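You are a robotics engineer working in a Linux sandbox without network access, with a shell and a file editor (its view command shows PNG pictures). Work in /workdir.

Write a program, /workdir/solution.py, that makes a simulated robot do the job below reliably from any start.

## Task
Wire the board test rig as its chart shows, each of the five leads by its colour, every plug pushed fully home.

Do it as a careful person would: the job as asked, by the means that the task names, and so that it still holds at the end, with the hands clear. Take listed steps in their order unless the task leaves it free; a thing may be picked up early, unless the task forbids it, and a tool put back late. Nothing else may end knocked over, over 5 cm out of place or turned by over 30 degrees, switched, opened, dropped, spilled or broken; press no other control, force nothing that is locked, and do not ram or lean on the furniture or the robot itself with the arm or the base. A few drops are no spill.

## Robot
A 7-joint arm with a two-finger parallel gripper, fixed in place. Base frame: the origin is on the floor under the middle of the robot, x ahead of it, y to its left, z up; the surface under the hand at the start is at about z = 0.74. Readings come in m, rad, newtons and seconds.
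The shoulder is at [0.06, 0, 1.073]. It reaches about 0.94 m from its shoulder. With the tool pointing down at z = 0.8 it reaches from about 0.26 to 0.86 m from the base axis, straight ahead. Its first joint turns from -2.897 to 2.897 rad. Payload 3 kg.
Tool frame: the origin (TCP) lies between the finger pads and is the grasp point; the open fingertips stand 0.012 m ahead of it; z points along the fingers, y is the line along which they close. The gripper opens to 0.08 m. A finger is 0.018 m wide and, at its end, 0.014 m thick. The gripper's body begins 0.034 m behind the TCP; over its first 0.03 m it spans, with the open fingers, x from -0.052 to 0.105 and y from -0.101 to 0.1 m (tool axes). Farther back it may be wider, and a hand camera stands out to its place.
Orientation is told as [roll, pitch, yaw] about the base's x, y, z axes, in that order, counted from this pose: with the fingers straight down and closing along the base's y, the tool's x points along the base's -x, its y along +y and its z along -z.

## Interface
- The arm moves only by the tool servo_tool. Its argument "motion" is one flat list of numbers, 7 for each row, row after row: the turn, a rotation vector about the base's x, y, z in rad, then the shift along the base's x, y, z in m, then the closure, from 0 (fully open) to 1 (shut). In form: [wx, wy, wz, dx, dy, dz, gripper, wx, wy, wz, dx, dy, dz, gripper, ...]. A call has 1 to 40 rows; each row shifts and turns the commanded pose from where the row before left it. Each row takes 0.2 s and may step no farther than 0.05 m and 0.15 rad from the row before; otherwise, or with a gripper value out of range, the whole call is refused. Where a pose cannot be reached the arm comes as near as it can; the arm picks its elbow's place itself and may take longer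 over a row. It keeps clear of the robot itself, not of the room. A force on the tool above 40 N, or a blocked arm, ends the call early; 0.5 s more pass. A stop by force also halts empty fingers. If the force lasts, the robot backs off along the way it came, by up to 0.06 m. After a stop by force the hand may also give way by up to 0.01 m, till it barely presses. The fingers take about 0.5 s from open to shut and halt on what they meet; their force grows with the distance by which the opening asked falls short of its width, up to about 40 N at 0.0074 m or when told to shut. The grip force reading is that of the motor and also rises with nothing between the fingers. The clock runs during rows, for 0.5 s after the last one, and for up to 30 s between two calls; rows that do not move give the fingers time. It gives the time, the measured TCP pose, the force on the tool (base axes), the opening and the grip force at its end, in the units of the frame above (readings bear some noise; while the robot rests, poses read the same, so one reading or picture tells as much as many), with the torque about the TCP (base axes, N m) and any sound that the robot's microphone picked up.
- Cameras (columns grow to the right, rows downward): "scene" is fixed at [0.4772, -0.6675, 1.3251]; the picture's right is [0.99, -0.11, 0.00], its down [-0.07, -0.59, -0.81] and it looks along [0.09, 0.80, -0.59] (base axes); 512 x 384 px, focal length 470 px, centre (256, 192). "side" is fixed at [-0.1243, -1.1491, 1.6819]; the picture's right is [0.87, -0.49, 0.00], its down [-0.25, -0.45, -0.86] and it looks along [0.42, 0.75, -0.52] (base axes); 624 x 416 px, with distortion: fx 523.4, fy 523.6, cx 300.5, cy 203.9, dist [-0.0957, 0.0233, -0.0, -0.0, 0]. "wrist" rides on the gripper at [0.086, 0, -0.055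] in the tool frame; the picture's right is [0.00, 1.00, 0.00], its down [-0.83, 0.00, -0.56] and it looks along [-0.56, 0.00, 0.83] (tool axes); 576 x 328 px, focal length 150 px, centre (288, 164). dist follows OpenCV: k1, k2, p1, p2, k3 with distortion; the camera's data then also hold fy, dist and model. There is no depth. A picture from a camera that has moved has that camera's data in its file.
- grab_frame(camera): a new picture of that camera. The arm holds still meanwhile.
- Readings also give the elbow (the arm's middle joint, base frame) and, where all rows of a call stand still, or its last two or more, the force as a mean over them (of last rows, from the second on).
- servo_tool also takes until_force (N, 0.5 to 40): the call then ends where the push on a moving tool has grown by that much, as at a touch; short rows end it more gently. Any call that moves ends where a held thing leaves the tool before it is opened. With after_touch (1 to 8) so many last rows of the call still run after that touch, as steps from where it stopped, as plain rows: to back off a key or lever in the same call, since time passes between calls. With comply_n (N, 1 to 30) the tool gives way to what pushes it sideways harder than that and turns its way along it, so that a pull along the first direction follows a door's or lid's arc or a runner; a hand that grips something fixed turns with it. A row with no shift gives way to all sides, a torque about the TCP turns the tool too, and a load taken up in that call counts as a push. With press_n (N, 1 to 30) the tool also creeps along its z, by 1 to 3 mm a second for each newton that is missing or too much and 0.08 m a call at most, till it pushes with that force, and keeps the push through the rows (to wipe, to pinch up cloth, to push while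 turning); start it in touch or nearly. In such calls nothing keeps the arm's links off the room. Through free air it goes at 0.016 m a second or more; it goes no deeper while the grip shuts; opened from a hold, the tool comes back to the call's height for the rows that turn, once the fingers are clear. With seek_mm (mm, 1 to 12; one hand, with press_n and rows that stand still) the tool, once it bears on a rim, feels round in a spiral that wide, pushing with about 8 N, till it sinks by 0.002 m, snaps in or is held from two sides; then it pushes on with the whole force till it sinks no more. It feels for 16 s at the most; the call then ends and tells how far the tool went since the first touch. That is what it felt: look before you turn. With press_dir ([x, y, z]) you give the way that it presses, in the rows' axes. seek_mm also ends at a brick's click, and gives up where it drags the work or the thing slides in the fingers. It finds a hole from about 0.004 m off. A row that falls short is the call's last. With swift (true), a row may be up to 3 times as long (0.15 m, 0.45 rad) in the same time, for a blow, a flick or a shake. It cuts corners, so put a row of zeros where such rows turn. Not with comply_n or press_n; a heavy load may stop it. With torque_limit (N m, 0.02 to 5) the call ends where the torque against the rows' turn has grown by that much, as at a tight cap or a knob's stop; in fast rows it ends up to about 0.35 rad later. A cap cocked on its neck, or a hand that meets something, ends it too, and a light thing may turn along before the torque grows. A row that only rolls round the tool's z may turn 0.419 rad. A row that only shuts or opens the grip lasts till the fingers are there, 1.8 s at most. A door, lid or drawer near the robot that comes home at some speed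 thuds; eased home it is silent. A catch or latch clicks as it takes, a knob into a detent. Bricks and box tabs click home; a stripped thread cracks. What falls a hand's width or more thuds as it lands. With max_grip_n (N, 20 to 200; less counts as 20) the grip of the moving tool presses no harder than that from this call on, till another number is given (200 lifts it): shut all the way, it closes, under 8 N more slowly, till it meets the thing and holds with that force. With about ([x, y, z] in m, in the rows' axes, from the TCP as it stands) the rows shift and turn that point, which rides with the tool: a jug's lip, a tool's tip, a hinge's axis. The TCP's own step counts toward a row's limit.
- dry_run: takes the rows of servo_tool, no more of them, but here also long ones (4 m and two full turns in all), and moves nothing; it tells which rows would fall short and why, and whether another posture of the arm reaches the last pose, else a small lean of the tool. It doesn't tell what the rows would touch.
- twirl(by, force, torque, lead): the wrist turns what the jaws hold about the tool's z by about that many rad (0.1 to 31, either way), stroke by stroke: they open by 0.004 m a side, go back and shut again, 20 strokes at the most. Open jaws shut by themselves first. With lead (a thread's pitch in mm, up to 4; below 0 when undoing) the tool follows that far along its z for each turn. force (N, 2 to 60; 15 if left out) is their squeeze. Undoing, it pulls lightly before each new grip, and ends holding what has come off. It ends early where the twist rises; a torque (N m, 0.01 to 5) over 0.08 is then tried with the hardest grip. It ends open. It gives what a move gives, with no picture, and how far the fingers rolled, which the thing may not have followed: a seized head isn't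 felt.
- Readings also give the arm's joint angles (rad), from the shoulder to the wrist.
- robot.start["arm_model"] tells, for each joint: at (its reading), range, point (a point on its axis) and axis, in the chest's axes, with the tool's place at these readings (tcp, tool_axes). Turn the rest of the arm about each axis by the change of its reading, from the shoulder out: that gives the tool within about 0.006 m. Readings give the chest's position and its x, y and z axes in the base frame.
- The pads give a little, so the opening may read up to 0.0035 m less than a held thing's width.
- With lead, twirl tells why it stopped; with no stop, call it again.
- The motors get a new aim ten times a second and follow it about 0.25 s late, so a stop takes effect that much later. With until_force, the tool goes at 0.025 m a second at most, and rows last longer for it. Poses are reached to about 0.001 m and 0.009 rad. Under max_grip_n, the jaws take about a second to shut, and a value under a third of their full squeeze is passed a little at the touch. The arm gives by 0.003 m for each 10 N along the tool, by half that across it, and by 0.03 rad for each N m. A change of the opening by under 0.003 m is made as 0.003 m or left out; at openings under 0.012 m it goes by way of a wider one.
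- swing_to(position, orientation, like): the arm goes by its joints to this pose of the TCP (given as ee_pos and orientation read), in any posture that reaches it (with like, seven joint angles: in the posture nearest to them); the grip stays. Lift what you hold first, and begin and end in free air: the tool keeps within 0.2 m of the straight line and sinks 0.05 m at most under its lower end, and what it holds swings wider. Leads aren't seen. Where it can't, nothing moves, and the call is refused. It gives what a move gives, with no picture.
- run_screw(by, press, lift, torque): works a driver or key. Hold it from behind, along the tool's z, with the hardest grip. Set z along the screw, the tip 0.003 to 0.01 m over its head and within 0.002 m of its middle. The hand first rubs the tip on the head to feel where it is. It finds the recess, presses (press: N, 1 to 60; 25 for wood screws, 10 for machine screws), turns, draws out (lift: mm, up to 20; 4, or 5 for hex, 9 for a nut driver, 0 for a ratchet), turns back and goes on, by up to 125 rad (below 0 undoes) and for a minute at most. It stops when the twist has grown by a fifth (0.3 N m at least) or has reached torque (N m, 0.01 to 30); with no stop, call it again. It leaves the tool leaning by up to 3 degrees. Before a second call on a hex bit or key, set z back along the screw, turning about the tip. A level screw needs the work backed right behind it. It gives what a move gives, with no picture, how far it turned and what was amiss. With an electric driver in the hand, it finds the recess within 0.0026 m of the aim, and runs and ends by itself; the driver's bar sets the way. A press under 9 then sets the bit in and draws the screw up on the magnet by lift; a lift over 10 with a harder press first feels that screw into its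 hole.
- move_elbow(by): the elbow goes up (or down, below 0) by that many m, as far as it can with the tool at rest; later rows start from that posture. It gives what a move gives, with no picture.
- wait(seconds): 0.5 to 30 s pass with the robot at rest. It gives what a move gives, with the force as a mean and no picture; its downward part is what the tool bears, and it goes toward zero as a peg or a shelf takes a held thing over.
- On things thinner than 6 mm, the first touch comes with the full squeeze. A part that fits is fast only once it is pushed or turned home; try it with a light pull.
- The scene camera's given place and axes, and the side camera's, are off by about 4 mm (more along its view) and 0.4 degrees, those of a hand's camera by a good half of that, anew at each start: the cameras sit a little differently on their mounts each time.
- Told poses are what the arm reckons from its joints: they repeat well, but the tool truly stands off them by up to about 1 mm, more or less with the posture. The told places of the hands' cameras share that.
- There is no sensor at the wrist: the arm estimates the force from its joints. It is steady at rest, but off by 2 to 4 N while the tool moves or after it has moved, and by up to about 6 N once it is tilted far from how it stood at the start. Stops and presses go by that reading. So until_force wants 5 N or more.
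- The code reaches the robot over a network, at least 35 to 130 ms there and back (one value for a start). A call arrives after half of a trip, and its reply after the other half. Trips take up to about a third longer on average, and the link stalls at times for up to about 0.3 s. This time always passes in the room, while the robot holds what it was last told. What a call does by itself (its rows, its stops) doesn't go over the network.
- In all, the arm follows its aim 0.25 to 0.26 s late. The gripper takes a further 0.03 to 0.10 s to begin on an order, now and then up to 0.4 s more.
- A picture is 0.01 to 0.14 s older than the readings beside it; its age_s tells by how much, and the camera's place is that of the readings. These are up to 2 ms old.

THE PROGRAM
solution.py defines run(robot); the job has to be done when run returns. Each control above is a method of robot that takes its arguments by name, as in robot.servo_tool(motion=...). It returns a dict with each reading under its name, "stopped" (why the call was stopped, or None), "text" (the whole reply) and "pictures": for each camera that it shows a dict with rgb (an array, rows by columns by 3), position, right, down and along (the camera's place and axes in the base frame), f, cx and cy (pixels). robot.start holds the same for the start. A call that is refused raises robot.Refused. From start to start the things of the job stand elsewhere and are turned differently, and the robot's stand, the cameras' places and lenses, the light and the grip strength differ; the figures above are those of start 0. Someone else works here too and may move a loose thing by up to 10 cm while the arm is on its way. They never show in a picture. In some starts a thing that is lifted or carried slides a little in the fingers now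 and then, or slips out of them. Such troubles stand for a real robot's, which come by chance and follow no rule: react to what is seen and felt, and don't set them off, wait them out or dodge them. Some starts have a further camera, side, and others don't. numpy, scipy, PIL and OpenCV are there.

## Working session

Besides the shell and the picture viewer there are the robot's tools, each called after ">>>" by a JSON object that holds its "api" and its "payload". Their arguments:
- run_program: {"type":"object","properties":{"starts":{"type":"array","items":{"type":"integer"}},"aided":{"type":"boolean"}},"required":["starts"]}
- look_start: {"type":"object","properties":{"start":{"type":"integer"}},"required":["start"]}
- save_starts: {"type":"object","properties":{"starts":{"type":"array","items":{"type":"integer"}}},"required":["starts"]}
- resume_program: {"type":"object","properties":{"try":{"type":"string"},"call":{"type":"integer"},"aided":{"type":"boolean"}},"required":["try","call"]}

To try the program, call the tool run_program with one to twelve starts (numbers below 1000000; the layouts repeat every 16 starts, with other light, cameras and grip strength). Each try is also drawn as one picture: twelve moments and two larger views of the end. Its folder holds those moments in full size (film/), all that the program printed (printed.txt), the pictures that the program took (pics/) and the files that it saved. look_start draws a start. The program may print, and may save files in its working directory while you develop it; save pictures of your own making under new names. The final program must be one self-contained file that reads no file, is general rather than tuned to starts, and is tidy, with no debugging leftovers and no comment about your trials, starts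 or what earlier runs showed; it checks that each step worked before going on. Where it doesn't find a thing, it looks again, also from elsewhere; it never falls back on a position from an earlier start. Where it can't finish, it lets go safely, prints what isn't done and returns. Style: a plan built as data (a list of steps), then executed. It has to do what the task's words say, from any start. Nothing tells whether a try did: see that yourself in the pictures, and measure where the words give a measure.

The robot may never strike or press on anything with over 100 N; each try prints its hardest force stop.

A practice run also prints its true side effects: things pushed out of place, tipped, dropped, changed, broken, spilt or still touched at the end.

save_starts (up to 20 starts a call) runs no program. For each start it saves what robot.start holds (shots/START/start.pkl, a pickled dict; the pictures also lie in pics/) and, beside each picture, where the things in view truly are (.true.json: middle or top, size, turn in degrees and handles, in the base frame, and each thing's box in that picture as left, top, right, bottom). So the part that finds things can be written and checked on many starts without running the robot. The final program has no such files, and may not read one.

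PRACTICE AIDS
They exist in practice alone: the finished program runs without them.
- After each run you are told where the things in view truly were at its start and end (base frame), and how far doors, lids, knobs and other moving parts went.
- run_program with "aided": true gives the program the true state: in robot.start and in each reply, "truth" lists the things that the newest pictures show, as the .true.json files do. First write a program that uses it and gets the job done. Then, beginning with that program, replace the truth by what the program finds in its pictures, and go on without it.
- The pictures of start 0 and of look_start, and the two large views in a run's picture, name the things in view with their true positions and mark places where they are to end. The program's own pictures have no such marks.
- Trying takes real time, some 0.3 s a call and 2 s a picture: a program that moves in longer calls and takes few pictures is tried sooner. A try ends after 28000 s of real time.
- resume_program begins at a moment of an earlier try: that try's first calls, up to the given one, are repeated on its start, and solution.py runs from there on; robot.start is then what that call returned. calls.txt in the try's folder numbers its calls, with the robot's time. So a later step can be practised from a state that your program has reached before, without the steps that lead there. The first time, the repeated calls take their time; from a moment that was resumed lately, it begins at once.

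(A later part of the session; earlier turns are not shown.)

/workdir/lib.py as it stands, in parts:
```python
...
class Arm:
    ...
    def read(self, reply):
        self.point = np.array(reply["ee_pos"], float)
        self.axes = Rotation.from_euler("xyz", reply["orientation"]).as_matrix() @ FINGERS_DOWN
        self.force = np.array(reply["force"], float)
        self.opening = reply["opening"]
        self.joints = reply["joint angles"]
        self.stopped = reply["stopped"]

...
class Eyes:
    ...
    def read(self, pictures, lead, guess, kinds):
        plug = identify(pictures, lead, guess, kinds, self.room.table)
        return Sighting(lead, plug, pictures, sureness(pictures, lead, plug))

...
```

```bash
cd /workdir && grep -n "" runs/038_start142/printed.txt | cut -c1-190 | sed -n '1,400p' | awk -F: '$1>=88'
```

```text
88:    push 13.9:2 11.9:3 9.9:6 6.6:6 5.6:10 4.6:14 3.8:17 -0.2:11 -0.2:17 -0.3:23 | side [-0.  -0.2] [-7.  4.]
89:    push -0.1:6 -0.3:12 -0.4:18 -0.5:24 -0.5:26 | side [0.2 0.4] [-5.  4.]
90:draw_out white 0.11 (-190, -340, 0) 912.6
91:    find 0.89 small [-152, -317, 4] y124 d0 r0 #127 true-est [-0.1, -0.6, 0.6] yaw -1 dip 0
92:    find 0.90 wide [-175, -325, 4] y113 d0 r0 #127 true-est [-1.0, -0.1, 0.1] yaw -0 dip 0
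93:connect blue 0 1 941.4
94:    find 0.93 small [-6, -347, 4] y85 d0 r0 #134 true-est [0.9, -0.4, 0.6] yaw 1 dip 0
95:    find 0.96 wide [-48, -344, 4] y86 d0 r0 #134 true-est [-0.5, -0.4, 0.1] yaw 0 dip 0
96:    shift grasp cable 0.049 skew 0.0 cov 0.0 57 180 [-8.   0.   7.1]
97:    touch 0.4
98:    grip 0.0024 36.9
99:    aside [-120. -270.    2.] 0
100:    find 0.95 small [-116, -233, 4] y86 d0 r0 #141 true-est [0.4, -0.7, 1.6] yaw -1 dip 3
101:    find 0.96 wide [-44, -286, 4] y25 d0 r0 #144 true-est [0.8, -0.6, 0.1] yaw -0 dip 0
102:      try True 0 0
103:    hover 0.92 wide [-44, -286, 4] y25 d0 r0 #145 true-est [0.8, -0.6, 0.1] yaw -0 dip 0
104:    touch 0.4
105:    grip 0.0151 37.4
106:    in hand 0.0151 OUT sw -0 wide [-19, -303, 13] y-0 d-0 r0 #146 true-est [0.9, -0.6, 1.0] yaw 0 dip 0
107:    push 10.5:1 8.1:2 7.0:9 4.8:14 0.6:7 0.4:16 0.3:25 | side [-0.2 -0.8] [3. 6.]
108:    push 0.3:8 0.3:18 0.1:26 | side [-0.2  0.2] [3. 8.]
109:    find 0.95 small [-105, -226, 4] y108 d0 r0 #153 true-est [-0.1, -0.1, 1.6] yaw -0 dip 3
110:      try True 0 0
111:    hover 0.91 small [-105, -226, 4] y108 d0 r0 #154 true-est [-0.1, -0.1, 1.6] yaw -0 dip 3
112:    touch 0.4
113:    grip 0.0121 37.3
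114:    in hand 0.0121 USB sw -0 small [-26, -202, 14] y-0 d-0 r0 #155 true-est [1.1, -0.1, 1.5] yaw 0 dip 2
115:    push 7.7:1 5.9:5 4.4:11 1.2:8 0.1:16 -0.0:23 | side [ 0.  -0.7] [0. 4.]
116:    push 0.0:7 -0.1:18 -0.3:25 -0.7:27 | side [ 0.1 -1. ] [1. 7.]
117:connect white 0 1 1166.8
118:    find 0.90 small [-152, -316, 4] y124 d0 r0 #162 true-est [-0.6, -0.3, 0.6] yaw -1 dip 0
119:    find 0.91 wide [-175, -325, 4] y114 d0 r0 #162 true-est [-1.1, -0.2, 0.1] yaw -1 dip 0
120:      try True 168 0
121:      try True 181 0
122:      try True 127 0
123:      try True 141 0
124:      try True 182 0
125:      try True 173 0
126:      try True 164 0
127:      try True 181 0
128:    shift grasp cable 0.04 skew 0.0 cov 0.0 44 180 [-8.   0.   7.1]
129:    touch 0.5
130:    grip 0.0038 36.9
131:    aside [-180. -420.    2.] 0
132:    find 0.88 small [-150, -337, 4] y117 d0 r0 #169 true-est [-0.3, 0.0, 0.6] yaw -1 dip 0
133:    find 0.92 wide [-198, -391, 4] y126 d0 r0 #172 true-est [-0.5, 0.5, 0.1] yaw -1 dip 0
134:      try True 0 0
135:    hover 0.85 small [-150, -337, 4] y117 d0 r0 #173 true-est [-0.3, 0.0, 0.6] yaw -1 dip 0
136:    touch 0.5
137:    grip 0.0121 37.3
138:    in hand 0.0121 IN sw -0 small [-15, -347, 13] y-0 d-0 r0 #174 true-est [0.4, -0.3, 1.3] yaw 0 dip -1
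139:    push 7.6:1 6.3:4 4.9:9 3.3:14 -0.5:10 -0.7:22 | side [-0.1 -0.5] [3. 8.]
140:    push 0.1:7 -0.2:18 -0.4:27 | side [ 0.1 -0.4] [5. 8.]
141:    find 0.93 wide [-216, -372, 4] y139 d0 r0 #181 true-est [-0.2, 0.0, 0.1] yaw -1 dip 0
142:      try True 0 0
143:    hover 0.91 wide [-216, -372, 4] y139 d0 r0 #182 true-est [-0.2, 0.0, 0.1] yaw -1 dip 0
144:    [stop] 1360.6 stopped in row 9: the force on the tool passed its limit at  [-1.4, 0.5, -1.0] [0.5551, 0.1535, 0.7523]
145:    touch 0.5
146:    grip 0.0151 36.6
147:    in hand 0.0151 5V sw -0 wide [-18, -426, 14] y0 d-0 r0 #183 true-est [-0.3, -0.6, 1.5] yaw 1 dip 0
148:    push 10.4:-0 8.1:2 7.1:6 4.8:13 0.8:8 0.2:16 0.1:21 -0.2:24 | side [-0.4 -0.7] [4. 7.]
149:    push -0.1:10 -0.2:17 -0.5:28 | side [-0.5  0. ] [6. 8.]
150:inspect hub 1396.9
151:    look white n2 0.88 out 0.5
152:inspect tester 1405.2
153:    look blue n2 0.94 out 0.5
154:    look white n2 0.84 out 0.5
155:inspect board 1414.7
156:    look blue n2 0.91 out 1.0
157:    look yellow n2 0.90 out 0.0
158:inspect meter 1434.2
159:    look red n2 0.94 out -0.5
160:    look yellow n2 0.92 out -0.5
161:inspect supply 1443.2
162:    look black n2 0.85 out -0.5
163:    look red n2 0.96 out -1.0
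164:connect_last black 1452.2
165:    find 0.90 banana [-191, 71, 9] y151 d22 r-1 #202 true-est [-0.6, -0.4, 0.8] yaw -180 dip 19
166:      try True 0 0
167:    hover 0.91 banana [-191, 71, 9] y151 d22 r-1 #203 true-est [-0.6, -0.4, 0.8] yaw -180 dip 19
168:    grip 0.011 37.3
169:    in hand 0.011 BAT- sw -0 banana [26, -149, 72] y180 d90 r0 #204 true-est [-3.4, 0.2, -1.5] yaw -180 dip 77
170:    push 13.7:1 11.5:1 10.2:5 10.1:10 10.1:15 10.0:20 10.0:20 9.9:21 | side [-0.1 -0.6] [-0.  4.]
171:    push 13.7:2 11.7:2 9.7:5 9.7:10 9.7:15 9.6:18 9.5:21 | side [-0.5 -0.5] [1. 5.]
172:    push 14.0:1 11.0:0 9.6:2 9.4:6 9.3:11 9.2:16 8.6:19 8.5:21 8.4:23 | side [ 0.4 -1.2] [-0.  2.]
173:    push 13.8:-0 11.5:1 9.1:2 9.0:8 8.8:13 8.7:17 8.6:20 8.3:22 | side [-0.  -0.7] [2. 3.]
174:    push 13.6:1 11.4:0 9.0:2 8.7:9 8.6:14 8.5:17 8.3:20 8.0:22 | side [ 0.3 -1.3] [-1.  3.]
175:    push 14.2:1 10.9:-1 8.5:1 8.3:5 8.2:11 8.1:16 7.6:18 7.3:22 | side [-0.7 -1. ] [-1.  3.]
176:Trouble in step ('connect_last', 'black'): the plug is not in its socket
177:connect_last black 1597.7
178:    find 0.38 banana [6, -324, 13] y-92 d1 r44 #219 true-est [-196.0, 32.3, 5.8] yaw 138 dip 32
179:    spread 180 0
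180:    aside [-150.    0.    6.] -30
181:    find 0.84 banana [-148, 2, 13] y-29 d24 r-12 #226 true-est [1.4, -0.2, 1.1] yaw 7 dip 25
182:    find 0.52 banana [-13, -24, 6] y-56 d0 r0 #229 true-est [73.6, 51.8, 84.7] yaw 65 dip -17
183:      try True 0 0
184:    hover 0.89 banana [-148, 2, 13] y-29 d24 r-12 #230 true-est [1.4, -0.2, 1.1] yaw 7 dip 25
185:    grip 0.0113 37.0
186:    in hand 0.0113 - sw -0 banana [-30, 188, 26] y0 d-0 r0 #231 true-est [1.0, -0.5, 2.1] yaw -0 dip 2
187:    push 14.5:-0 12.5:2 10.0:4 6.9:4 5.5:9 4.5:14 2.8:16 2.1:23 | side [ 0.1 -1.4] [-4.  1.]
188:    push 2.2:8 2.0:15 1.7:22 1.9:27 | side [ 0.5 -0.1] [-9.  6.]
189:    find 0.13 banana [-5, 207, 34] y16 d-31 r30 #246 true-est [5.5, -27.6, 0.7] yaw -16 dip 2
190:    spread 180 0
191:    aside [-180.  120.    6.] 0
192:    find 0.69 banana [-185, 121, 7] y-5 d1 r18 #253 true-est [0.2, 0.2, 1.5] yaw -1 dip 0
193:    find 0.21 banana [-33, -28, 52] y139 d24 r16 #256 true-est [-93.9, -56.4, -32.6] yaw -71 dip 53
194:    TANGLED
195:    shift grasp banana 0.0 skew 0.0 cov 0.0 30 180 [-21.     0.     7.65]
196:    hover 0.60 banana [-185, 121, 7] y-5 d1 r18 #257 true-est [0.2, 0.2, 1.5] yaw -1 dip 0
197:    touch 0.5
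198:    grip 0.0147 37.2
199:    aside [-150.  180.    6.] 0
200:    find 0.87 banana [-151, 178, 6] y-18 d0 r0 #264 true-est [1.1, -0.4, 0.7] yaw -22 dip 0
201:    find 0.28 banana [-27, -24, 70] y-27 d-40 r-20 #267 true-est [58.3, 36.6, -85.5] yaw 96 dip 69
202:      try True 0 0
203:    hover 0.87 banana [-151, 178, 6] y-18 d0 r0 #268 true-est [1.1, -0.4, 0.7] yaw -22 dip 0
204:    touch -0.2
205:    grip 0.0113 36.7
206:    in hand 0.0113 - sw -0 banana [-29, 188, 26] y-0 d-0 r0 #269 true-est [0.4, -0.2, 1.1] yaw -175 dip 0
207:    push 14.7:0 12.2:2 9.9:2 6.5:2 5.3:7 4.1:12 -0.1:7 -0.3:15 -0.3:21 -0.3:23 | side [ 0.2 -1. ] [-4.  3.]
208:    push -0.0:5 -0.0:15 -0.2:22 -0.2:28 | side [0.4 0. ] [-9.  4.]
209:    find 0.44 banana [-23, -10, 69] y-24 d-16 r-27 #276 true-est [87.3, 7.5, -73.7] yaw 96 dip 81
210:    find 0.57 banana [62, -79, 28] y-95 d77 r23 #287 true-est [-3.2, 0.4, -1.9] yaw 167 dip 81
211:    find 0.76 banana [16, 189, 26] y4 d2 r-1 #290 true-est [-0.8, -1.3, 0.7] yaw -147 dip 0
212:    find 0.37 banana [0, -198, 6] y-92 d0 r0 #293 true-est [-125.5, 59.5, 22.7] yaw 164 dip 81
213:    shift grasp cable 0.093 skew 0.0 cov 0.052 74 180 [-8.   0.   7.1]
214:    grip 0.0 28.5
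215:Trouble in step ('connect_last', 'black'): the fingers closed on nothing
216:connect_last black 2292.3
217:    find 0.74 banana [62, -82, 32] y-98 d74 r20 #308 true-est [0.5, 1.2, -4.0] yaw 168 dip 81
218:    shift grasp cable 0.143 skew 0.0 cov 0.069 92 180 [-8.   0.   7.1]
219:    grip 0.0 28.3
220:Trouble in step ('connect_last', 'black'): the fingers closed on nothing
221:connect_last black 2383.7
222:    find 0.63 banana [61, -82, 32] y-104 d73 r16 #323 true-est [0.6, 1.5, -5.1] yaw 174 dip 81
223:    shift grasp cable 0.053 skew -0.8 cov 0.032 71 180 [-8.   0.   7.1]
224:    grip 0.0025 37.2
225:    aside [-120. -180.    2.] 0
226:    [stop] 2470.8 stopped in row 7: the force on the tool changed by as much a [1.8, 9.4, -6.5] [0.5262, 0.5037, 0.8304]
227:Trouble in step ('connect_last', 'black'): the lead snagged
228:    aside [-210.  -90.    2.] 0
229:    [stop] 2473.1 stopped in row 4: the force on the tool changed by as much a [6.3, 9.8, -7.7] [0.5171, 0.4979, 0.8289]
230:    [stop] 2474.7 stopped in row 1: the force on the tool changed by as much a [2.6, 4.6, 2.6] [0.5186, 0.4993, 0.8218]
231:    [stop] 2478.2 stopped in row 4: the force on the tool changed by as much a [2.8, 8.7, -7.2] [0.5165, 0.5028, 0.8304]
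232:inspect hub 2485.3
233:    look white n2 0.88 out 1.0
234:inspect tester 2495.8
235:    look blue n2 0.93 out 1.0
236:    look white n2 0.86 out 0.5
237:inspect board 2505.3
238:    look blue n2 0.91 out 1.0
239:    push -0.2:7 -0.4:19 -0.9:25 -1.4:26 | side [ 0.1 -0.7] [0. 7.]
240:    look yellow n2 0.08 out -3.0
241:    look yellow n3 0.08 out -3.0
242:Trouble in step ('inspect', 'board'): the plug is not in its socket
243:inspect board 2565.8
244:    look blue n2 0.93 out 1.0
245:survey 2577.3
246:connect black 0 2577.3
247:draw_out black 0.07 (-130, -50, 0) 2577.3
248:    find 0.43 banana [-19, -17, 58] y-29 d-16 r0 #349 true-est [76.2, -20.2, -57.4] yaw 93 dip 70
249:    find 0.06 banana [1, -182, 14] y61 d-38 r-2 #352 true-est [94.1, 8.0, -63.1] yaw 3 dip 70
250:    find 0.32 banana [6, -324, 13] y-90 d2 r-43 #355 true-est [-248.8, 34.6, 33.6] yaw 154 dip 70
251:connect red 0 1 2672.5
252:set_aside black (-220, 90, 0) 2672.5
253:    find 0.32 banana [7, -324, 13] y-93 d6 r-39 #370 true-est [-251.0, 33.3, 9.3] yaw 157 dip 70
254:connect yellow 1 0 2740.4
255:    find 0.70 banana [56, -93, 36] y-17 d-6 r-8 #377 true-est [2.2, 0.1, -0.3] yaw -178 dip 0
256:    shift grasp cable 0.063 skew 0.0 cov 0.0 64 0 [8.  0.  7.1]
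257:    grip 0.0 28.6
258:Trouble in step ('connect', 'yellow', 1, 0): the fingers closed on nothing
259:connect yellow 1 0 2798.7
260:    find 0.65 banana [68, -80, 18] y-14 d-3 r1 #392 true-est [6.3, 1.7, -7.7] yaw 152 dip 20
261:    shift grasp cable 0.053 skew -0.8 cov 0.0 507 0 [8.  0.  7.1]
262:    grip 0.003 37.0
263:    aside [-120.  -90.    2.] 30
264:    find 0.89 banana [-69, -73, 7] y-45 d-1 r-24 #399 true-est [0.3, -1.0, -0.5] yaw 180 dip 0
265:      try True 22 0
266:      try True 20 0
267:    shift grasp banana 0.0 skew 0.0 cov 0.0 -5 180 [-21.     0.     7.65]
268:    hover 0.81 banana [-69, -73, 7] y-45 d-1 r-24 #400 true-est [0.3, -0.5, 0.9] yaw -177 dip 0
269:    touch 3.8
270:    touch 4.1
271:    grip 0.0113 36.8
272:    aside [-120. -150.    6.] 0
273:    find 0.95 banana [-85, -112, 8] y-17 d-1 r18 #407 true-est [0.9, -0.1, 1.0] yaw -180 dip 2
274:      try True 0 0
275:    hover 0.95 banana [-85, -112, 8] y-17 d-1 r18 #408 true-est [0.9, -0.1, 1.0] yaw -180 dip 2
276:    grip 0.0151 36.8
277:    in hand 0.0113 BAT+ sw -0 banana [25, -111, 72] y180 d90 r0 #409 true-est [0.7, -0.4, -3.4] yaw -179 dip 84
278:    push 14.2:0 13.7:4 13.5:8 13.4:13 | side [-0.2  0.1] [4. 1.]
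279:    push 14.4:1 13.5:3 13.3:9 | side [0.  0.3] [1. 1.]
280:    push 14.7:-0 14.0:5 13.9:10 | side [-0.1  0.3] [1. 3.]
281:    push 14.2:0 13.8:3 13.7:9 13.5:14 | side [0.2 0.5] [3. 5.]
282:    push 14.2:-0 13.9:5 13.7:10 | side [ 0.  -0.6] [3. 1.]
283:    push 13.7:-1 13.5:4 13.3:10 | side [0.4 0.2] [2. 4.]
284:    push 14.0:0 13.8:6 13.7:12 | side [-0.2  0.3] [3. 2.]
285:    push 14.0:0 13.8:5 13.6:10 | side [-0.   0.4] [2. 1.]
286:    push 14.1:1 13.9:4 13.8:10 | side [0.7 0.2] [3. 0.]
287:    push 14.1:-1 13.9:4 13.7:9 13.4:14 | side [-0.1 -0. ] [3. 4.]
288:    push 14.3:-0 13.9:5 13.9:10 | side [0.1 0.7] [4. 2.]
289:    push 14.2:1 13.7:3 13.6:9 | side [-0.7 -0.3] [-1.  2.]
290:    push 14.0:-0 13.8:5 13.7:11 | side [-0.1 -0.1] [3. 3.]
291:    push 14.0:2 13.8:6 13.6:11 | side [ 0.6 -0.4] [3. 1.]
292:    push 14.2:-1 13.9:4 13.8:9 | side [ 0.9 -0.6] [2. 2.]
293:    push 14.0:1 13.7:7 13.6:11 | side [0.3 0.6] [3. 2.]
294:    push 13.8:1 13.6:6 13.5:11 | side [0.  0.4] [3. 2.]
295:    push 13.7:2 13.7:7 13.6:12 | side [-0.2  0.8] [2. 1.]
296:Trouble in step ('connect', 'yellow', 1, 0): the plug did not go in
297:    aside [-90. -30.   6.] 0
298:connect yellow 1 0 3165.3
299:    find 0.92 banana [-79, -58, 6] y-48 d0 r0 #416 true-est [1.0, 0.0, 0.7] yaw 20 dip 0
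300:      try True 83 0
301:      try True 82 0
302:    shift grasp banana 0.0 skew 0.0 cov 0.0 87 20 [ 9.734   0.     14.1894]
303:    hover 0.59 banana [-79, -58, 6] y-48 d0 r0 #417 true-est [1.0, 0.0, 0.7] yaw 21 dip 0
304:    touch 3.9
305:    touch 3.6
306:    grip 0.0111 37.1
307:    aside [-150.  -30.    6.] 0
308:    find 0.91 banana [-123, -36, 6] y-72 d0 r0 #424 true-est [1.1, 0.1, 1.7] yaw -178 dip 0
309:      try True 53 0
310:      try True 68 0
311:    shift grasp banana 0.0 skew 0.0 cov 0.0 26 20 [ 2.2164  0.     11.4533]
312:    hover 0.86 banana [-123, -36, 6] y-72 d0 r0 #425 true-est [1.1, 0.1, 1.7] yaw -178 dip 0
313:    touch 1.9
314:    grip 0.0112 37.3
315:    aside [-180. -120.    6.] -60
316:    find 0.94 banana [-130, -50, 8] y-114 d-4 r-29 #432 true-est [1.2, 0.9, 0.1] yaw -177 dip 0
317:      try False 0 0
318:      try True 3 0
319:    hover 0.87 banana [-130, -50, 8] y-114 d-4 r-29 #433 true-est [1.2, 0.9, 0.1] yaw -177 dip 0
320:    grip 0.0112 37.0
321:    in hand 0.0112 BAT+ sw -0 banana [26, -112, 72] y180 d90 r0 #434 true-est [-0.7, 0.8, -3.2] yaw 93 dip 88
322:    push 13.9:-1 13.2:3 13.2:8 13.1:13 | side [-0.1  0.9] [0. 5.]
323:    push 14.5:-1 13.0:3 13.0:7 12.9:12 | side [-0.1  0.7] [1. 3.]
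324:    push 14.2:0 12.2:3 9.4:4 8.3:6 5.9:7 5.5:10 4.1:15 4.0:19 3.7:20 3.7:21 3.5:22 | side [ 0.4 -0. ] [3. 3.]
325:    push 2.3:2 1.9:7 1.5:11 0.6:15 0.1:19 0.1:24 0.0:26 | side [ 0.4 -0.3] [2. 8.]
326:    push -0.2:5 -0.7:10 -1.3:14 -1.7:19 -2.4:23 -2.7:25 -3.1:27 | side [ 0.7 -0.4] [-0.  7.]
327:    push -0.8:4 -1.5:7 -1.9:14 -2.8:18 -3.2:21 -3.6:24 -5.1:26 | side [ 0.5 -0.1] [2. 8.]
328:    push -0.1:5 -0.2:10 -1.0:14 -5.3:13 | side [0.3 0.1] [2. 6.]
329:    push 0.0:4 -0.1:10 -0.2:15 -0.3:21 -0.4:24 -0.4:25 -0.6:28 | side [ 0.4 -0.5] [0. 7.]
330:draw_out white 0.11 (-190, -340, 0) 3424.9
331:connect blue 0 1 3424.9
332:connect white 0 1 3424.9
333:inspect hub 3424.9
334:    look white n2 0.86 out 1.0
335:inspect tester 3434.4
336:    look blue n2 0.93 out 1.0
337:    look white n2 0.85 out 0.5
338:inspect board 3444.0
339:    look blue n2 0.92 out 1.0
340:    look yellow n2 0.75 out -2.0
341:inspect meter 3463.4
342:    look red n2 0.95 out -0.5
343:    look yellow n2 0.92 out -1.0
344:    push -0.1:5 -0.3:10 -0.3:16 -0.4:21 -0.4:24 -0.5:27 | side [0.2 0. ] [3. 8.]
345:    push -0.0:6 -0.4:12 -0.4:17 -0.4:22 -0.5:26 -0.5:28 | side [0.1 0.3] [-4.  5.]
346:inspect supply 3511.3
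347:    look red n2 0.96 out -1.0
348:    look black n2 0.79 out -1.0
349:    push -0.2:8 -0.2:14 -0.3:22 -0.4:26 -0.4:28 | side [1.2 0.4] [-9.  7.]
350:connect_last black 3543.6
351:    find 0.69 banana [-3, -118, 6] y98 d0 r0 #453 true-est [-6.9, 1.0, 7.7] yaw -161 dip 28
352:      try False 0 0
353:      try False 0 0
354:    spread 180 0
355:    aside [-150.   60.    6.] -30
356:    find 0.75 banana [-5, -92, 6] y30 d0 r0 #460 true-est [1.2, -0.1, 0.7] yaw 2 dip 0
357:    find 0.59 banana [-156, 65, 6] y-24 d0 r0 #463 true-est [1.3, -0.9, 3.7] yaw 173 dip 1
358:    find 0.09 banana [-3, -179, 19] y-97 d9 r23 #466 true-est [-88.6, -17.8, -20.8] yaw 129 dip 0
359:    shift grasp cable 0.063 skew 0.0 cov 0.0 90 180 [-8.   0.   7.1]
360:    TANGLED
361:    touch 0.5
362:    grip 0.0025 37.2
363:    aside [-210.   -0.    2.] 0
364:    find 0.87 banana [-167, -26, 9] y-32 d8 r-19 #473 true-est [1.2, -0.4, 0.4] yaw 4 dip 8
365:    find 0.63 banana [-152, 61, 7] y-32 d2 r-29 #476 true-est [2.1, -1.3, 1.1] yaw 175 dip 0
366:      try True 0 0
367:    hover 0.92 banana [-167, -26, 9] y-32 d8 r-19 #477 true-est [1.2, -0.4, 0.4] yaw 4 dip 8
368:    grip 0.0113 36.5
369:    in hand 0.0113 - sw -0 banana [-29, 186, 26] y0 d0 r0 #478 true-est [0.7, -1.1, 0.7] yaw -0 dip -3
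370:    push 14.3:-0 12.6:4 10.2:4 7.2:4 6.7:12 6.2:16 5.7:22 | side [ 0.7 -0.8] [-8.  1.]
371:    push 5.6:5 4.9:13 4.3:18 3.8:25 3.5:28 | side [0.8 0. ] [-8.  4.]
372:    push 3.4:9 2.9:15 2.0:21 1.6:24 1.2:27 | side [0.9 0.7] [-11.   4.]
373:    push 1.1:7 0.3:11 -1.8:12 -2.4:20 -2.9:26 -2.9:26 -3.6:29 | side [1.  0.3] [-6.  5.]
374:    push 0.0:5 -0.1:13 -0.5:20 -1.1:28 | side [1.2 0.3] [-10.   4.]
375:    find 0.53 banana [-43, 148, 7] y-40 d8 r-36 #485 true-est [2.9, -2.6, 1.5] yaw 172 dip 1
376:    find 0.14 banana [-3, -180, 20] y-97 d13 r32 #496 true-est [-308.2, -109.2, -28.3] yaw -131 dip 1
377:    shift grasp cable 0.073 skew 0.0 cov 0.0 61 180 [-8.   0.   7.1]
378:    grip 0.0028 37.5
379:    aside [-210.  180.    2.] 0
380:    find 0.63 banana [-147, 165, 8] y-89 d3 r-26 #503 true-est [1.2, 0.3, 1.7] yaw 169 dip 4
381:    find 0.62 banana [-148, 164, 9] y-85 d14 r-25 #514 true-est [0.8, 0.6, 1.6] yaw 165 dip 4
382:    find 0.01 banana [-2, -181, 20] y-106 d17 r5 #517 true-est [-348.1, -95.3, -89.2] yaw 107 dip 0
383:    shift grasp cable 0.053 skew 0.0 cov 0.0 53 0 [8.  0.  7.1]
384:    grip 0.0024 37.3
385:    aside [-120.  240.    2.] -30
386:    find 0.62 banana [-148, 227, 9] y-125 d1 r-35 #524 true-est [0.4, 0.6, 0.4] yaw 169 dip 5
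387:    find 0.60 banana [-148, 227, 10] y-125 d1 r-37 #535 true-est [0.6, 1.0, 0.2] yaw 169 dip 5
388:    shift grasp banana 0.0 skew 0.0 cov 0.0 59 0 [14.    0.    7.65]
389:    hover 0.55 banana [-148, 227, 9] y-125 d1 r-35 #536 true-est [0.4, 0.6, 0.4] yaw 169 dip 5
390:    grip 0.0147 37.1
391:    aside [-210.  240.    6.] 0
392:    find 0.64 banana [-179, 231, 8] y-99 d-1 r-25 #543 true-est [1.9, 1.2, 0.5] yaw 3 dip 0
393:    find -1.00 banana [18, -305, 6] y75 d0 r0 #554 true-est [470.5, 133.4, 20.7] yaw -75 dip 0
394:    find 0.62 banana [-179, 231, 8] y-99 d0 r-29 #557 true-est [1.9, 1.0, 0.7] yaw 3 dip 0
395:    shift grasp banana 0.0 skew 0.0 cov 0.0 59 20 [ 9.734   0.     14.1894]
396:    hover 0.62 banana [-179, 231, 8] y-99 d-1 r-25 #558 true-est [1.9, 1.2, 0.5] yaw 3 dip 0
397:    grip 0.0113 36.7
398:    aside [-270.  150.    6.] 0
399:    find 0.73 banana [-251, 156, 8] y-113 d7 r-22 #565 true-est [1.3, 1.8, 1.7] yaw -15 dip 4
400:    shift grasp banana 0.0 skew 0.0 cov 0.0 -11 0 [14.    0.    7.65]
```

View /workdir/runs/038_start142/film.png

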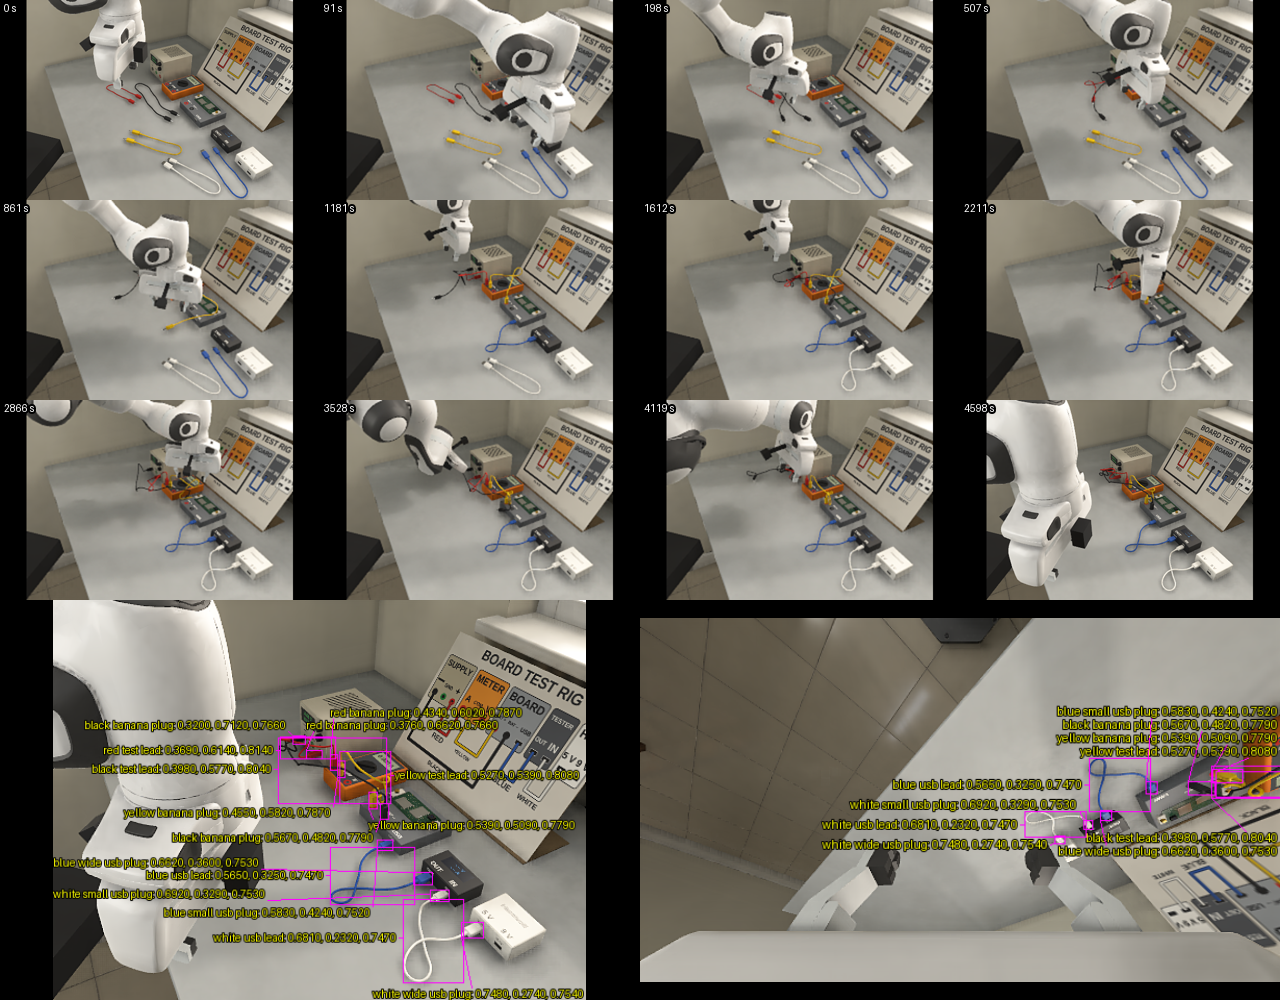

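```bash
cd /workdir && cat dev_hook.py; cat dev.py; python3 - <<'E'
import glob,re
for f in sorted(glob.glob('runs/0[23]*/printed.txt')):
    if f.split('/')[1]<'025': continue
    L=open(f).read().split('\n'); hov=None
    for i,l in enumerate(L):
        if l.strip().startswith('hover'): hov=(i,l)
        if 'in hand' in l and 'banana' in l and hov:
            m=re.search(r' d(-?\d+) r(-?\d+) .*true-est (\[.*\]) yaw (-?\d+) dip (-?\d+)',hov[1])
            n=re.search(r'in hand (\S+) (\S+) .* d(-?\d+) r.*(#\d+) true-est (\[.*\]) yaw (-?\d+) dip (-?\d+)',l)
            if not m or not n: continue
            err=int(n[3])-int(n[7])
            np_=0
            for k in L[i+1:]:
                if k.strip().startswith('push'): np_+=1
                else: break
            if abs(err)>=4 or abs(int(m[1]))>5 : print(f.split('/')[1],n[2],n[4],'est dip',m[1],'roll',m[2],'true',m[5],'| grip',L[i-1].split()[1],n[1],'hand err',err,n[5],'pushes',np_)
E
```

```text
import pickle as _pk, time as _time
np.set_printoptions(precision=4,suppress=True,linewidth=200)
class _Spy:
    def __init__(s,r): s._r=r; s.start=r.start; s.Refused=r.Refused; s.n=0; s.last=r.start; s.truth=r.start.get('truth'); s.tag=''
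    def __getattr__(s,k):
        f=getattr(s._r,k)
        def g(**a):
            d=f(**a)
            if k=='grab_frame':
                s.truth=d.get('truth'); P=d['pictures'][a['camera']]
                _pk.dump(dict(P=P,p=s.last['ee_pos'],ori=s.last['orientation'],o=s.last['opening'],q=s.last['joint angles'],truth=s.truth,tag=s.tag,t=s.last['clock']),open(f'v{s.n:03d}.pkl','wb')); s.n+=1
            elif 'ee_pos' in d:
                s.last=d
                if d['stopped'] and ('as much as was asked' not in d['stopped'] or a.get('until_force',0)>7): print('    [stop]',d['clock'],d['stopped'][:60],d['force'],d['ee_pos'])
            return d
        return g

def truth_plugs(truth,lead):
    out=[]
    for t in truth or ():
        if t['name'].startswith(lead.name) and 'plug' in t['name']:
            kind=PLUG_KINDS['banana' if 'banana' in t['name'] else 'wide' if 'wide' in t['name'] else 'small']
            p=Plug(kind,np.array(t['centre']),rad(t['yaw']+90),rad(90-t['tilt']))
            out.append(p.shifted(p.axes[:,0]*(kind.body[0]+0.008-kind.pin[0])/2))
    return out
def centre(p): return p.point((p.kind.pin[0]-p.kind.body[0]-0.008)/2)
def _note(s,lead,p,txt):
    T=truth_plugs(s.truth,lead); row=s.w.room.row; out=''
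    if T:
        t=min(T,key=lambda t:np.linalg.norm(centre(t)-centre(p)))
        out=f"true-est {((centre(t)-centre(p))@p.axes*1000).round(1).tolist()} yaw {math.degrees(wrap(t.yaw-p.yaw)):.0f} dip {math.degrees(t.dip):.0f}{'' if t.kind==p.kind else ' KIND'}"
    print(f"    {txt} {p.kind.name} {((p.middle-row.foot)@row.axes*1000).round().astype(int).tolist()} y{math.degrees(wrap(p.yaw-row.yaw)):.0f} d{math.degrees(p.dip):.0f} r{math.degrees(p.roll):.0f} #{s.n-1}",out)

_Spy.note=_note
from tools import *
import lib, glob, math
from lib import *
def rig(run):
    pl,mount=L(f'runs/{run}/rig.pkl'); return Room({n:Placement(*p) for n,p in pl.items()}),mount
def view(run,k,mount):
    d=L(f'runs/{run}/v{k:03d}.pkl'); v=View(d['P'],mount,d['o']); v.d=d; return v
def u8(rgb): return np.clip(rgb,0,255).astype(np.uint8)[...,::-1].copy()
import time
exec(open('dev_truth.py').read().split('def run')[0].split('\n',1)[1] if False else open('dev_truth.py').read())
def tags(run):
    out={}
    for f in sorted(glob.glob(f'runs/{run}/v*.pkl')): out.setdefault(L(f)['tag'],[]).append(int(f[-7:-4]))
    return out
def err(p,T):
    t=min(T,key=lambda t:np.linalg.norm(t.middle-p.middle))
    c=lambda q:q.point((q.kind.pin[0]-q.kind.body[0])/2)
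    return t,((p.shoulder-t.shoulder)@t.axes*1000).round(1),round(math.degrees(wrap(p.yaw-t.yaw)),1)
def draw(im,v,p,col=(0,255,0),s=1,o=(0,0)):
    L_,w,h=p.kind.body
    for z in (h/2,):
        q=np.array([p.point(a,b,z) for a,b in ((0,-w/2),(0,w/2),(-L_,w/2),(-L_,-w/2))])
        cv2.polylines(im,[(((v.project(q)-o+0.5)*s-0.5)*16).astype(np.int32)],True,col,1,cv2.LINE_AA,4)
    cv2.polylines(im,[(((v.project(np.array([p.point(0),p.point(p.kind.pin[0])]))-o+0.5)*s-0.5)*16).astype(np.int32)],False,col,1,cv2.LINE_AA,4)
def groups(run,prefix):
    out=[];last=None
    for f in sorted(glob.glob(f'runs/{run}/v*.pkl')):
        t=L(f)['tag']
        if t.startswith(prefix):
            if t!=last: out.append((t.split()[1],[]))
            out[-1][1].append(int(f[-7:-4]))
        last=t
    return out
def seats_true(room,truth):
    out={}
    for lead in CHART.values():
        for t in truth_plugs(truth,lead.name and lead):
            for end in lead.ends:
                s=room.seat(end)
                if np.linalg.norm(centre(t)-centre(s))<0.008:
                    out[end]=(lead,room.seat(end,wrap(4*(t.yaw-s.yaw))/4) if s.dip>0 else s,(centre(s)-centre(t))@s.axes[:,0])
    return out
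025_start64 COM #101 est dip 15 roll 4 true 12 | grip 0.0113 0.0113 hand err 1 [0.9, 0.0, -0.9] pushes 4
025_start64 BAT- #158 est dip 0 roll 0 true -9 | grip 0.0113 0.0113 hand err 8 [0.7, 0.1, 2.4] pushes 18
025_start64 BAT- #167 est dip 19 roll -0 true 16 | grip 0.0113 0.0113 hand err 7 [1.3, -0.1, 1.9] pushes 18
025_start64 BAT- #176 est dip 13 roll -10 true 12 | grip 0.0113 0.0113 hand err 2 [0.6, 0.2, 0.5] pushes 2
025_start73 + #76 est dip 12 roll 3 true 9 | grip 0.0112 0.0115 hand err 3 [0.7, 0.6, 0.3] pushes 2
025_start73 COM #131 est dip 14 roll 8 true 11 | grip 0.0144 0.0144 hand err 3 [0.2, 0.2, -0.9] pushes 3
025_start73 + #250 est dip 0 roll 0 true 0 | grip 0.0115 0.0115 hand err 8 [-2.3, 0.3, 5.2] pushes 18
025_start73 + #385 est dip -8 roll -13 true -4 | grip 0.0115 0.0115 hand err -4 [-0.0, 0.4, -1.6] pushes 13
025_start74 COM #85 est dip 32 roll -23 true 27 | grip 0.015 0.015 hand err 6 [-1.8, 0.2, 1.3] pushes 2
025_start79 COM #116 est dip 19 roll 1 true 18 | grip 0.0112 0.0112 hand err 2 [0.1, -0.4, -0.8] pushes 2
027_start66 COM #115 est dip 14 roll 8 true 12 | grip 0.0112 0.0112 hand err 2 [1.1, -0.1, -1.5] pushes 3
027_start66 BAT- #172 est dip 0 roll 0 true 0 | grip 0.0113 0.0113 hand err 4 [0.5, 0.2, 1.5] pushes 2
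027_start68 COM #85 est dip 28 roll -15 true 26 | grip 0.0148 0.0146 hand err 3 [1.1, -0.2, 1.2] pushes 5
027_start70 + #62 est dip 0 roll 0 true 0 | grip 0.0112 0.0112 hand err 7 [2.1, -0.0, -1.4] pushes 18
027_start70 BAT+ #115 est dip 0 roll 0 true 0 | grip 0.0115 0.0115 hand err 5 [1.0, -0.5, 0.9] pushes 4
027_start70 COM #124 est dip 14 roll 9 true 11 | grip 0.015 0.015 hand err 3 [0.7, 0.2, 0.7] pushes 2
027_start75 - #58 est dip 0 roll 0 true 0 | grip 0.0113 0.0113 hand err 5 [-0.2, 0.7, 1.8] pushes 5
027_start75 COM #147 est dip 14 roll 9 true 12 | grip 0.0111 0.0111 hand err 7 [0.5, -0.4, -2.4] pushes 3
027_start75 A #288 est dip 10 roll -3 true 8 | grip 0.0113 0.0113 hand err 2 [0.6, -0.4, 1.3] pushes 2
027_start89 COM #119 est dip 14 roll 7 true 11 | grip 0.0143 0.0143 hand err 2 [0.9, 0.2, 0.9] pushes 3
027_start89 BAT- #213 est dip 0 roll 0 true -2 | grip 0.0112 0.0112 hand err 6 [0.3, -0.4, 1.6] pushes 4
028_start77 COM #96 est dip 13 roll 8 true 10 | grip 0.0115 0.0115 hand err 3 [0.4, -0.1, 0.4] pushes 2
028_start78 A #101 est dip 7 roll -7 true 6 | grip 0.0113 0.0113 hand err 2 [-0.2, 1.0, -1.0] pushes 2
028_start78 COM #126 est dip 14 roll 11 true 11 | grip 0.0113 0.0113 hand err 5 [1.1, 0.3, -1.2] pushes 3
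028_start86 - #38 est dip 10 roll -2 true 8 | grip 0.0112 0.0112 hand err 3 [0.2, -0.1, 2.0] pushes 3
028_start86 COM #96 est dip 13 roll 9 true 11 | grip 0.0112 0.011 hand err 2 [0.0, -0.5, -2.1] pushes 3
028_start91 COM #114 est dip 15 roll 9 true 12 | grip 0.0114 0.0114 hand err 2 [0.7, -0.0, 1.8] pushes 2
031_start106 COM #92 est dip 28 roll -21 true 25 | grip 0.0154 0.0154 hand err 7 [-0.3, 0.2, 0.5] pushes 7
031_start106 COM #108 est dip 13 roll 3 true 11 | grip 0.0112 0.0112 hand err 5 [0.5, -0.1, -0.1] pushes 3
035_start108 COM #114 est dip 14 roll 8 true 11 | grip 0.0148 0.0146 hand err 3 [-0.1, -0.3, -0.1] pushes 2
035_start108 BAT- #289 est dip 6 roll -2 true 5 | grip 0.0113 0.0113 hand err 4 [0.9, -0.6, 1.0] pushes 4
035_start116 COM #85 est dip 28 roll -17 true 26 | grip 0.015 0.015 hand err 3 [1.3, 0.0, 1.0] pushes 3
035_start120 + #64 est dip 0 roll 0 true 0 | grip 0.0114 0.0114 hand err 4 [0.6, 0.2, 1.1] pushes 2
035_start120 COM #114 est dip 12 roll 21 true 11 | grip 0.0112 0.0112 hand err 7 [1.3, -0.5, -2.7] pushes 3
035_start122 COM #95 est dip 35 roll 10 true 24 | grip 0.0108 0.0108 hand err 15 [1.3, 0.0, -5.6] pushes 4
035_start122 COM #119 est dip 26 roll -19 true 26 | grip 0.0115 0.0113 hand err 2 [-0.0, -0.0, -0.5] pushes 2
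035_start124 COM #122 est dip 14 roll 9 true 11 | grip 0.0113 0.0113 hand err 6 [0.8, 0.4, -0.8] pushes 3
036_start121 A #71 est dip 5 roll -4 true 4 | grip 0.011 0.011 hand err 7 [0.1, 0.1, -2.0] pushes 3
036_start121 COM #118 est dip 14 roll 8 true 11 | grip 0.0113 0.0113 hand err 2 [0.3, 0.0, 3.5] pushes 3
036_start123 + #139 est dip 18 roll -0 true 16 | grip 0.0114 0.0114 hand err 3 [0.4, 0.7, 0.5] pushes 2
036_start123 COM #195 est dip 14 roll 8 true 12 | grip 0.0112 0.011 hand err 3 [0.2, -0.5, -1.7] pushes 3
036_start127 COM #127 est dip 3 roll -16 true 0 | grip 0.0112 0.0112 hand err 5 [0.2, -0.5, 1.1] pushes 4
036_start140 COM #102 est dip 15 roll -1 true 11 | grip 0.0147 0.0147 hand err 5 [1.6, -0.8, 1.5] pushes 5
036_start140 COM #119 est dip -7 roll -11 true -7 | grip 0.0112 0.0112 hand err 1 [0.6, -1.0, -0.5] pushes 4
037_start131 COM #104 est dip 14 roll 7 true 11 | grip 0.0111 0.0112 hand err 7 [0.7, -0.1, -1.4] pushes 3
037_start133 COM #93 est dip 16 roll 8 true 12 | grip 0.015 0.015 hand err 4 [0.8, 0.7, 0.5] pushes 3
037_start133 BAT- #174 est dip 0 roll 0 true 0 | grip 0.0114 0.0114 hand err 6 [1.5, 0.9, 1.5] pushes 4
037_start134 - #38 est dip 9 roll -1 true 7 | grip 0.0114 0.0114 hand err 1 [0.1, -0.0, 0.7] pushes 2
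037_start134 COM #109 est dip 13 roll 9 true 11 | grip 0.015 0.015 hand err 2 [0.6, -0.4, 0.2] pushes 3
037_start135 COM #104 est dip 13 roll 20 true 12 | grip 0.0112 0.0111 hand err 2 [0.7, -0.1, -2.6] pushes 4
037_start139 BAT+ #90 est dip 0 roll 0 true 0 | grip 0.0113 0.0113 hand err 5 [0.9, 0.5, 1.7] pushes 4
037_start139 COM #99 est dip 15 roll 8 true 13 | grip 0.0113 0.0111 hand err 4 [1.0, -0.3, -1.3] pushes 3
038_start132 COM #85 est dip 29 roll -16 true 27 | grip 0.0145 0.0142 hand err 4 [0.6, -0.1, -0.2] pushes 3
038_start141 BAT+ #87 est dip 0 roll 0 true 0 | grip 0.0115 0.0112 hand err 4 [0.5, 0.1, 1.7] pushes 4
038_start141 COM #96 est dip 13 roll 9 true 11 | grip 0.0151 0.0151 hand err 3 [0.4, -0.2, 0.8] pushes 2
038_start142 COM #120 est dip 14 roll 11 true 12 | grip 0.0112 0.0111 hand err 2 [-0.3, 0.3, -0.0] pushes 2
038_start142 BAT- #204 est dip 22 roll -1 true 19 | grip 0.011 0.011 hand err 13 [-3.4, 0.2, -1.5] pushes 6
038_start142 - #231 est dip 24 roll -12 true 25 | grip 0.0113 0.0113 hand err -2 [1.0, -0.5, 2.1] pushes 2
038_start142 BAT+ #409 est dip -1 roll 18 true 2 | grip 0.0151 0.0113 hand err 6 [0.7, -0.4, -3.4] pushes 18
038_start142 - #478 est dip 8 roll -19 true 8 | grip 0.0113 0.0113 hand err 3 [0.7, -1.1, 0.7] pushes 5
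038_start144 COM #134 est dip 15 roll 7 true 12 | grip 0.0115 0.0115 hand err 4 [1.4, -0.9, -1.8] pushes 3
038_start144 BAT- #198 est dip 3 roll -27 true 0 | grip 0.0115 0.0115 hand err 5 [0.1, -0.6, 0.4] pushes 3
038_start145 COM #84 est dip 15 roll 7 true 12 | grip 0.0115 0.0115 hand err 4 [0.9, -0.1, -0.8] pushes 3
038_start145 BAT- #156 est dip 0 roll 0 true 0 | grip 0.0115 0.0115 hand err 9 [1.4, 0.4, 1.4] pushes 12
038_start155 - #58 est dip 0 roll 0 true 0 | grip 0.0114 0.0114 hand err 6 [1.5, -0.2, 0.9] pushes 5
038_start155 COM #152 est dip 15 roll 10 true 12 | grip 0.0112 0.0112 hand err 7 [-0.8, -0.0, -2.8] pushes 3
```

```bash
cd /workdir && sed -n '400,$p' runs/038_start142/printed.txt | cut -c1-170; python3 show.py 038_start142 list | tail -22; sed -n '/^def looks_home/,$p' src/f_plugs.py
```

```text
    shift grasp banana 0.0 skew 0.0 cov 0.0 -11 0 [14.    0.    7.65]
    hover 0.72 banana [-251, 156, 8] y-113 d7 r-22 #566 true-est [1.3, 1.8, 1.7] yaw -15 dip 4
    touch 0.8
    grip 0.0111 37.2
    aside [-300.   90.    6.] 0
    find 0.79 banana [-264, 111, 6] y-117 d0 r0 #573 true-est [-0.3, 1.3, 0.7] yaw 3 dip 0
      try True 0 0
    hover 0.75 banana [-264, 111, 6] y-117 d0 r0 #574 true-est [-0.3, 1.3, 0.7] yaw 3 dip 0
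    touch 0.1
    grip 0.0113 37.0
    in hand 0.0113 BAT- sw -0 banana [25, -149, 72] y180 d90 r0 #575 true-est [0.4, -0.2, 1.1] yaw -89 dip 88
    push 14.4:1 13.3:4 11.0:3 9.3:5 5.8:5 4.5:8 3.8:12 -0.5:9 -0.5:15 -0.6:19 -0.6:21 -0.6:23 | side [ 0.1 -1.9] [1. 5.]
    push -0.0:5 -0.1:10 -0.2:14 -0.3:19 -0.4:24 -0.4:28 | side [0.1 0.4] [-0. 10.]
inspect hub 4530.7
    look white n2 0.88 out 1.0
inspect tester 4539.9
    look blue n2 0.94 out 1.0
    look white n2 0.87 out 0.5
inspect board 4549.4
    look blue n2 0.92 out 1.0
    look yellow n2 0.67 out -2.5
    look black n2 0.69 out 0.5
inspect meter 4568.7
    look red n2 0.83 out -1.0
    look yellow n2 0.89 out -1.5
inspect supply 4577.6
    look red n2 0.93 out 0.0
    look black n2 0.68 out 3.0
    look black n3 0.68 out 2.0
stand_clear 4590.1
All ten plugs are home.
END 4598.4 
.                                                                                                                                                                         
000  2 | 019 find black 91 | 026 hover black 126 | 027 find black 157 | 037 hover black 203 | 038 hand black 228 | 039 find black 260 | 046 hover black 293 | 047 find black 323 | 054 find red 354 | 061 hover red 387 | 062 hand red 407 | 063 find red 440 | 070 hover red 472 | 071 find red 501 | 078 hover red 532 | 079 find red 562 | 086 hover red 594 | 087 hand red 619 | 088 find black 648 | 095 hover black 681 | 096 find black 710 | 103 find yellow 742 | 110 hover yellow 774 | 111 hand yellow 798 | 112 find yellow 835 | 119 hover yellow 866 | 120 hand yellow 889 | 121 find white 918 | 128 find blue 947 | 145 hover blue 1056 | 146 hand blue 1072 | 147 find blue 1094 | 154 hover blue 1126 | 155 hand blue 1147 | 156 find white 1171 | 173 hover white 1277 | 174 hand white 1297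 | 175 find white 1320 | 182 hover white 1353 | 183 hand white 1376 | 184 check hub 1400 | 186 check tester 1410 | 188 check board 1420 | 192 check meter 1439 | 194 check supply 1448 | 196 find black 1456 | 203 hover black 1490 | 204 hand black 1523 | 205 find black 1602 | 230 hover black 1789 | 231 hand black 1811 | 232 find black 1842 | 257 hover black 2030 | 258 find black 2057 | 268 hover black 2108 | 269 hand black 2128 | 270 find black 2160 | 324 check hub 2491 | 326 check tester 2501 | 328 check board 2510 | 335 find black 2582 | 371 find yellow 2746 | 400 hover yellow 2935 | 401 find yellow 2965 | 408 hover yellow 2998 | 409 hand yellow 3020 | 410 find yellow 3170 | 417 hover yellow 3202 | 418 find yellow 3234 | 425 hover yellow 3268 | 426 find yellow 3295 | 433 hover yellow 3327 | 434 hand yellow 3346 | 435 check hub 3430 | 437 check tester 3439 | 439 check board 3449 | 443 check meter 3468 | 445 check supply 3516 | 447 find black 3552 | 477 hover black 3796 | 478 hand black 3820 | 479 find black 3875 | 536 hover black 4205 | 537 find black 4230 | 558 hover black 4332 | 559 find black 4360 | 566 hover black 4395 | 567 find black 4435 | 574 hover black 4466 | 575 hand black 4505 | 576 check hub 4535 | 578 check tester 4545 | 580 check board 4554 | 584 check meter 4573 | 586 check supply 4582 | def looks_home(pictures, lead, seat):
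    """Whether the clearest of the pictures shows the plug's rear end where it is when the plug is home."""
    out = -seat.axes[:, 0]
    views = [Evidence([picture], lead, seat.shifted(out * 0.011), 0.01, 0.012, anywhere=True) for picture in pictures]
    score, stands_out = max(((evidence.score(seat.shifted(out * by)), by)
                             for evidence in views for by in span(-0.003, 0.012, 0.0005)), default=(0.0, 0.0))
    print(f'    look {lead.name} n{len(views)} {score:.2f} out {stands_out * 1000:.1f}')  # dev
    return score > 0.5 and stands_out < 0.0023


def trace_cable(pictures, lead, part, length, table):
    """Follow the cable in 3-D from the rear of a plug. Gives points a STRIDE apart."""
    bends = np.array(list(itertools.product((-0.3, -0.15, 0.0, 0.15, 0.3), repeat=2)))
    steps = np.column_stack([np.ones(len(bends)), bends])
    steps *= STRIDE / np.linalg.norm(steps, axis=1, keepdims=True)
    rear = -part.kind.body[0]
    paths, scores = np.array([[part.point(rear + STRIDE), part.point(rear)]]), np.zeros(1)
    for _ in range(round(length / STRIDE)):
        ahead = paths[:, -1] - paths[:, -2]
        left = np.cross(UP + (0.01, 0.0, 0.0), ahead)
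        frame = np.stack([ahead, left, np.cross(ahead, left)], 1)
        points = paths[:, -1:] + steps @ (frame / np.linalg.norm(frame, axis=-1, keepdims=True))
        points[..., 2] = np.maximum(points[..., 2], table + CABLE.body[2] / 2)
        totals = (scores[:, None] + sweep(pictures, lead, points) - 0.8 * (bends ** 2).sum(axis=1)).ravel()
        points, order = points.reshape(-1, 3), np.argsort(-totals)
        _, distinct = np.unique((points[order] / 0.0015).round(), axis=0, return_index=True)
        kept = order[np.sort(distinct)[:200]]
        paths, scores = np.concatenate([paths[kept // len(bends)], points[kept, None]], 1), totals[kept]
    return paths[0, 1:]


def cable_pieces(pictures, lead, path):
    """The well-seen, fairly level pieces of a traced cable, each as (how far along it lies, piece)."""
    seen = sweep(pictures, lead, path[None])[0]
    backs = {k: unit(path[k - 2] - path[k + 2]) for k in range(3, len(path) - 2) if seen[k - 2:k + 3].min() > 0.25}
    return [(k * STRIDE, Plug.about(CABLE, path[k], bearing(back))) for k, back in backs.items() if abs(back[2]) < 0.7]


def covered_length(pictures, lead, plug, path):
    """How far behind the plug's shoulder another lead last lies across it or its cable's end; 0 if none does."""
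    corners = np.vstack([plug.shoulder, path])
    lengths = np.concatenate([[0.0], plug.kind.body[0] + STRIDE * np.arange(len(path))])
    marks = span(0.002, 0.13, MM)
    points = np.stack([np.interp(marks, lengths, axis) for axis in corners.T], -1)[None]
    lasts = []
    for picture in pictures:
        own = picture.view.sample(picture.likeness(lead)[0], points)[0]
        other = picture.view.sample(picture.any_of(all_but(lead)), points)[0]
        lasts.append(marks[(other > 0.55) & (own < 0.45)].max(initial=0.0))
    return float(np.median(lasts))
```

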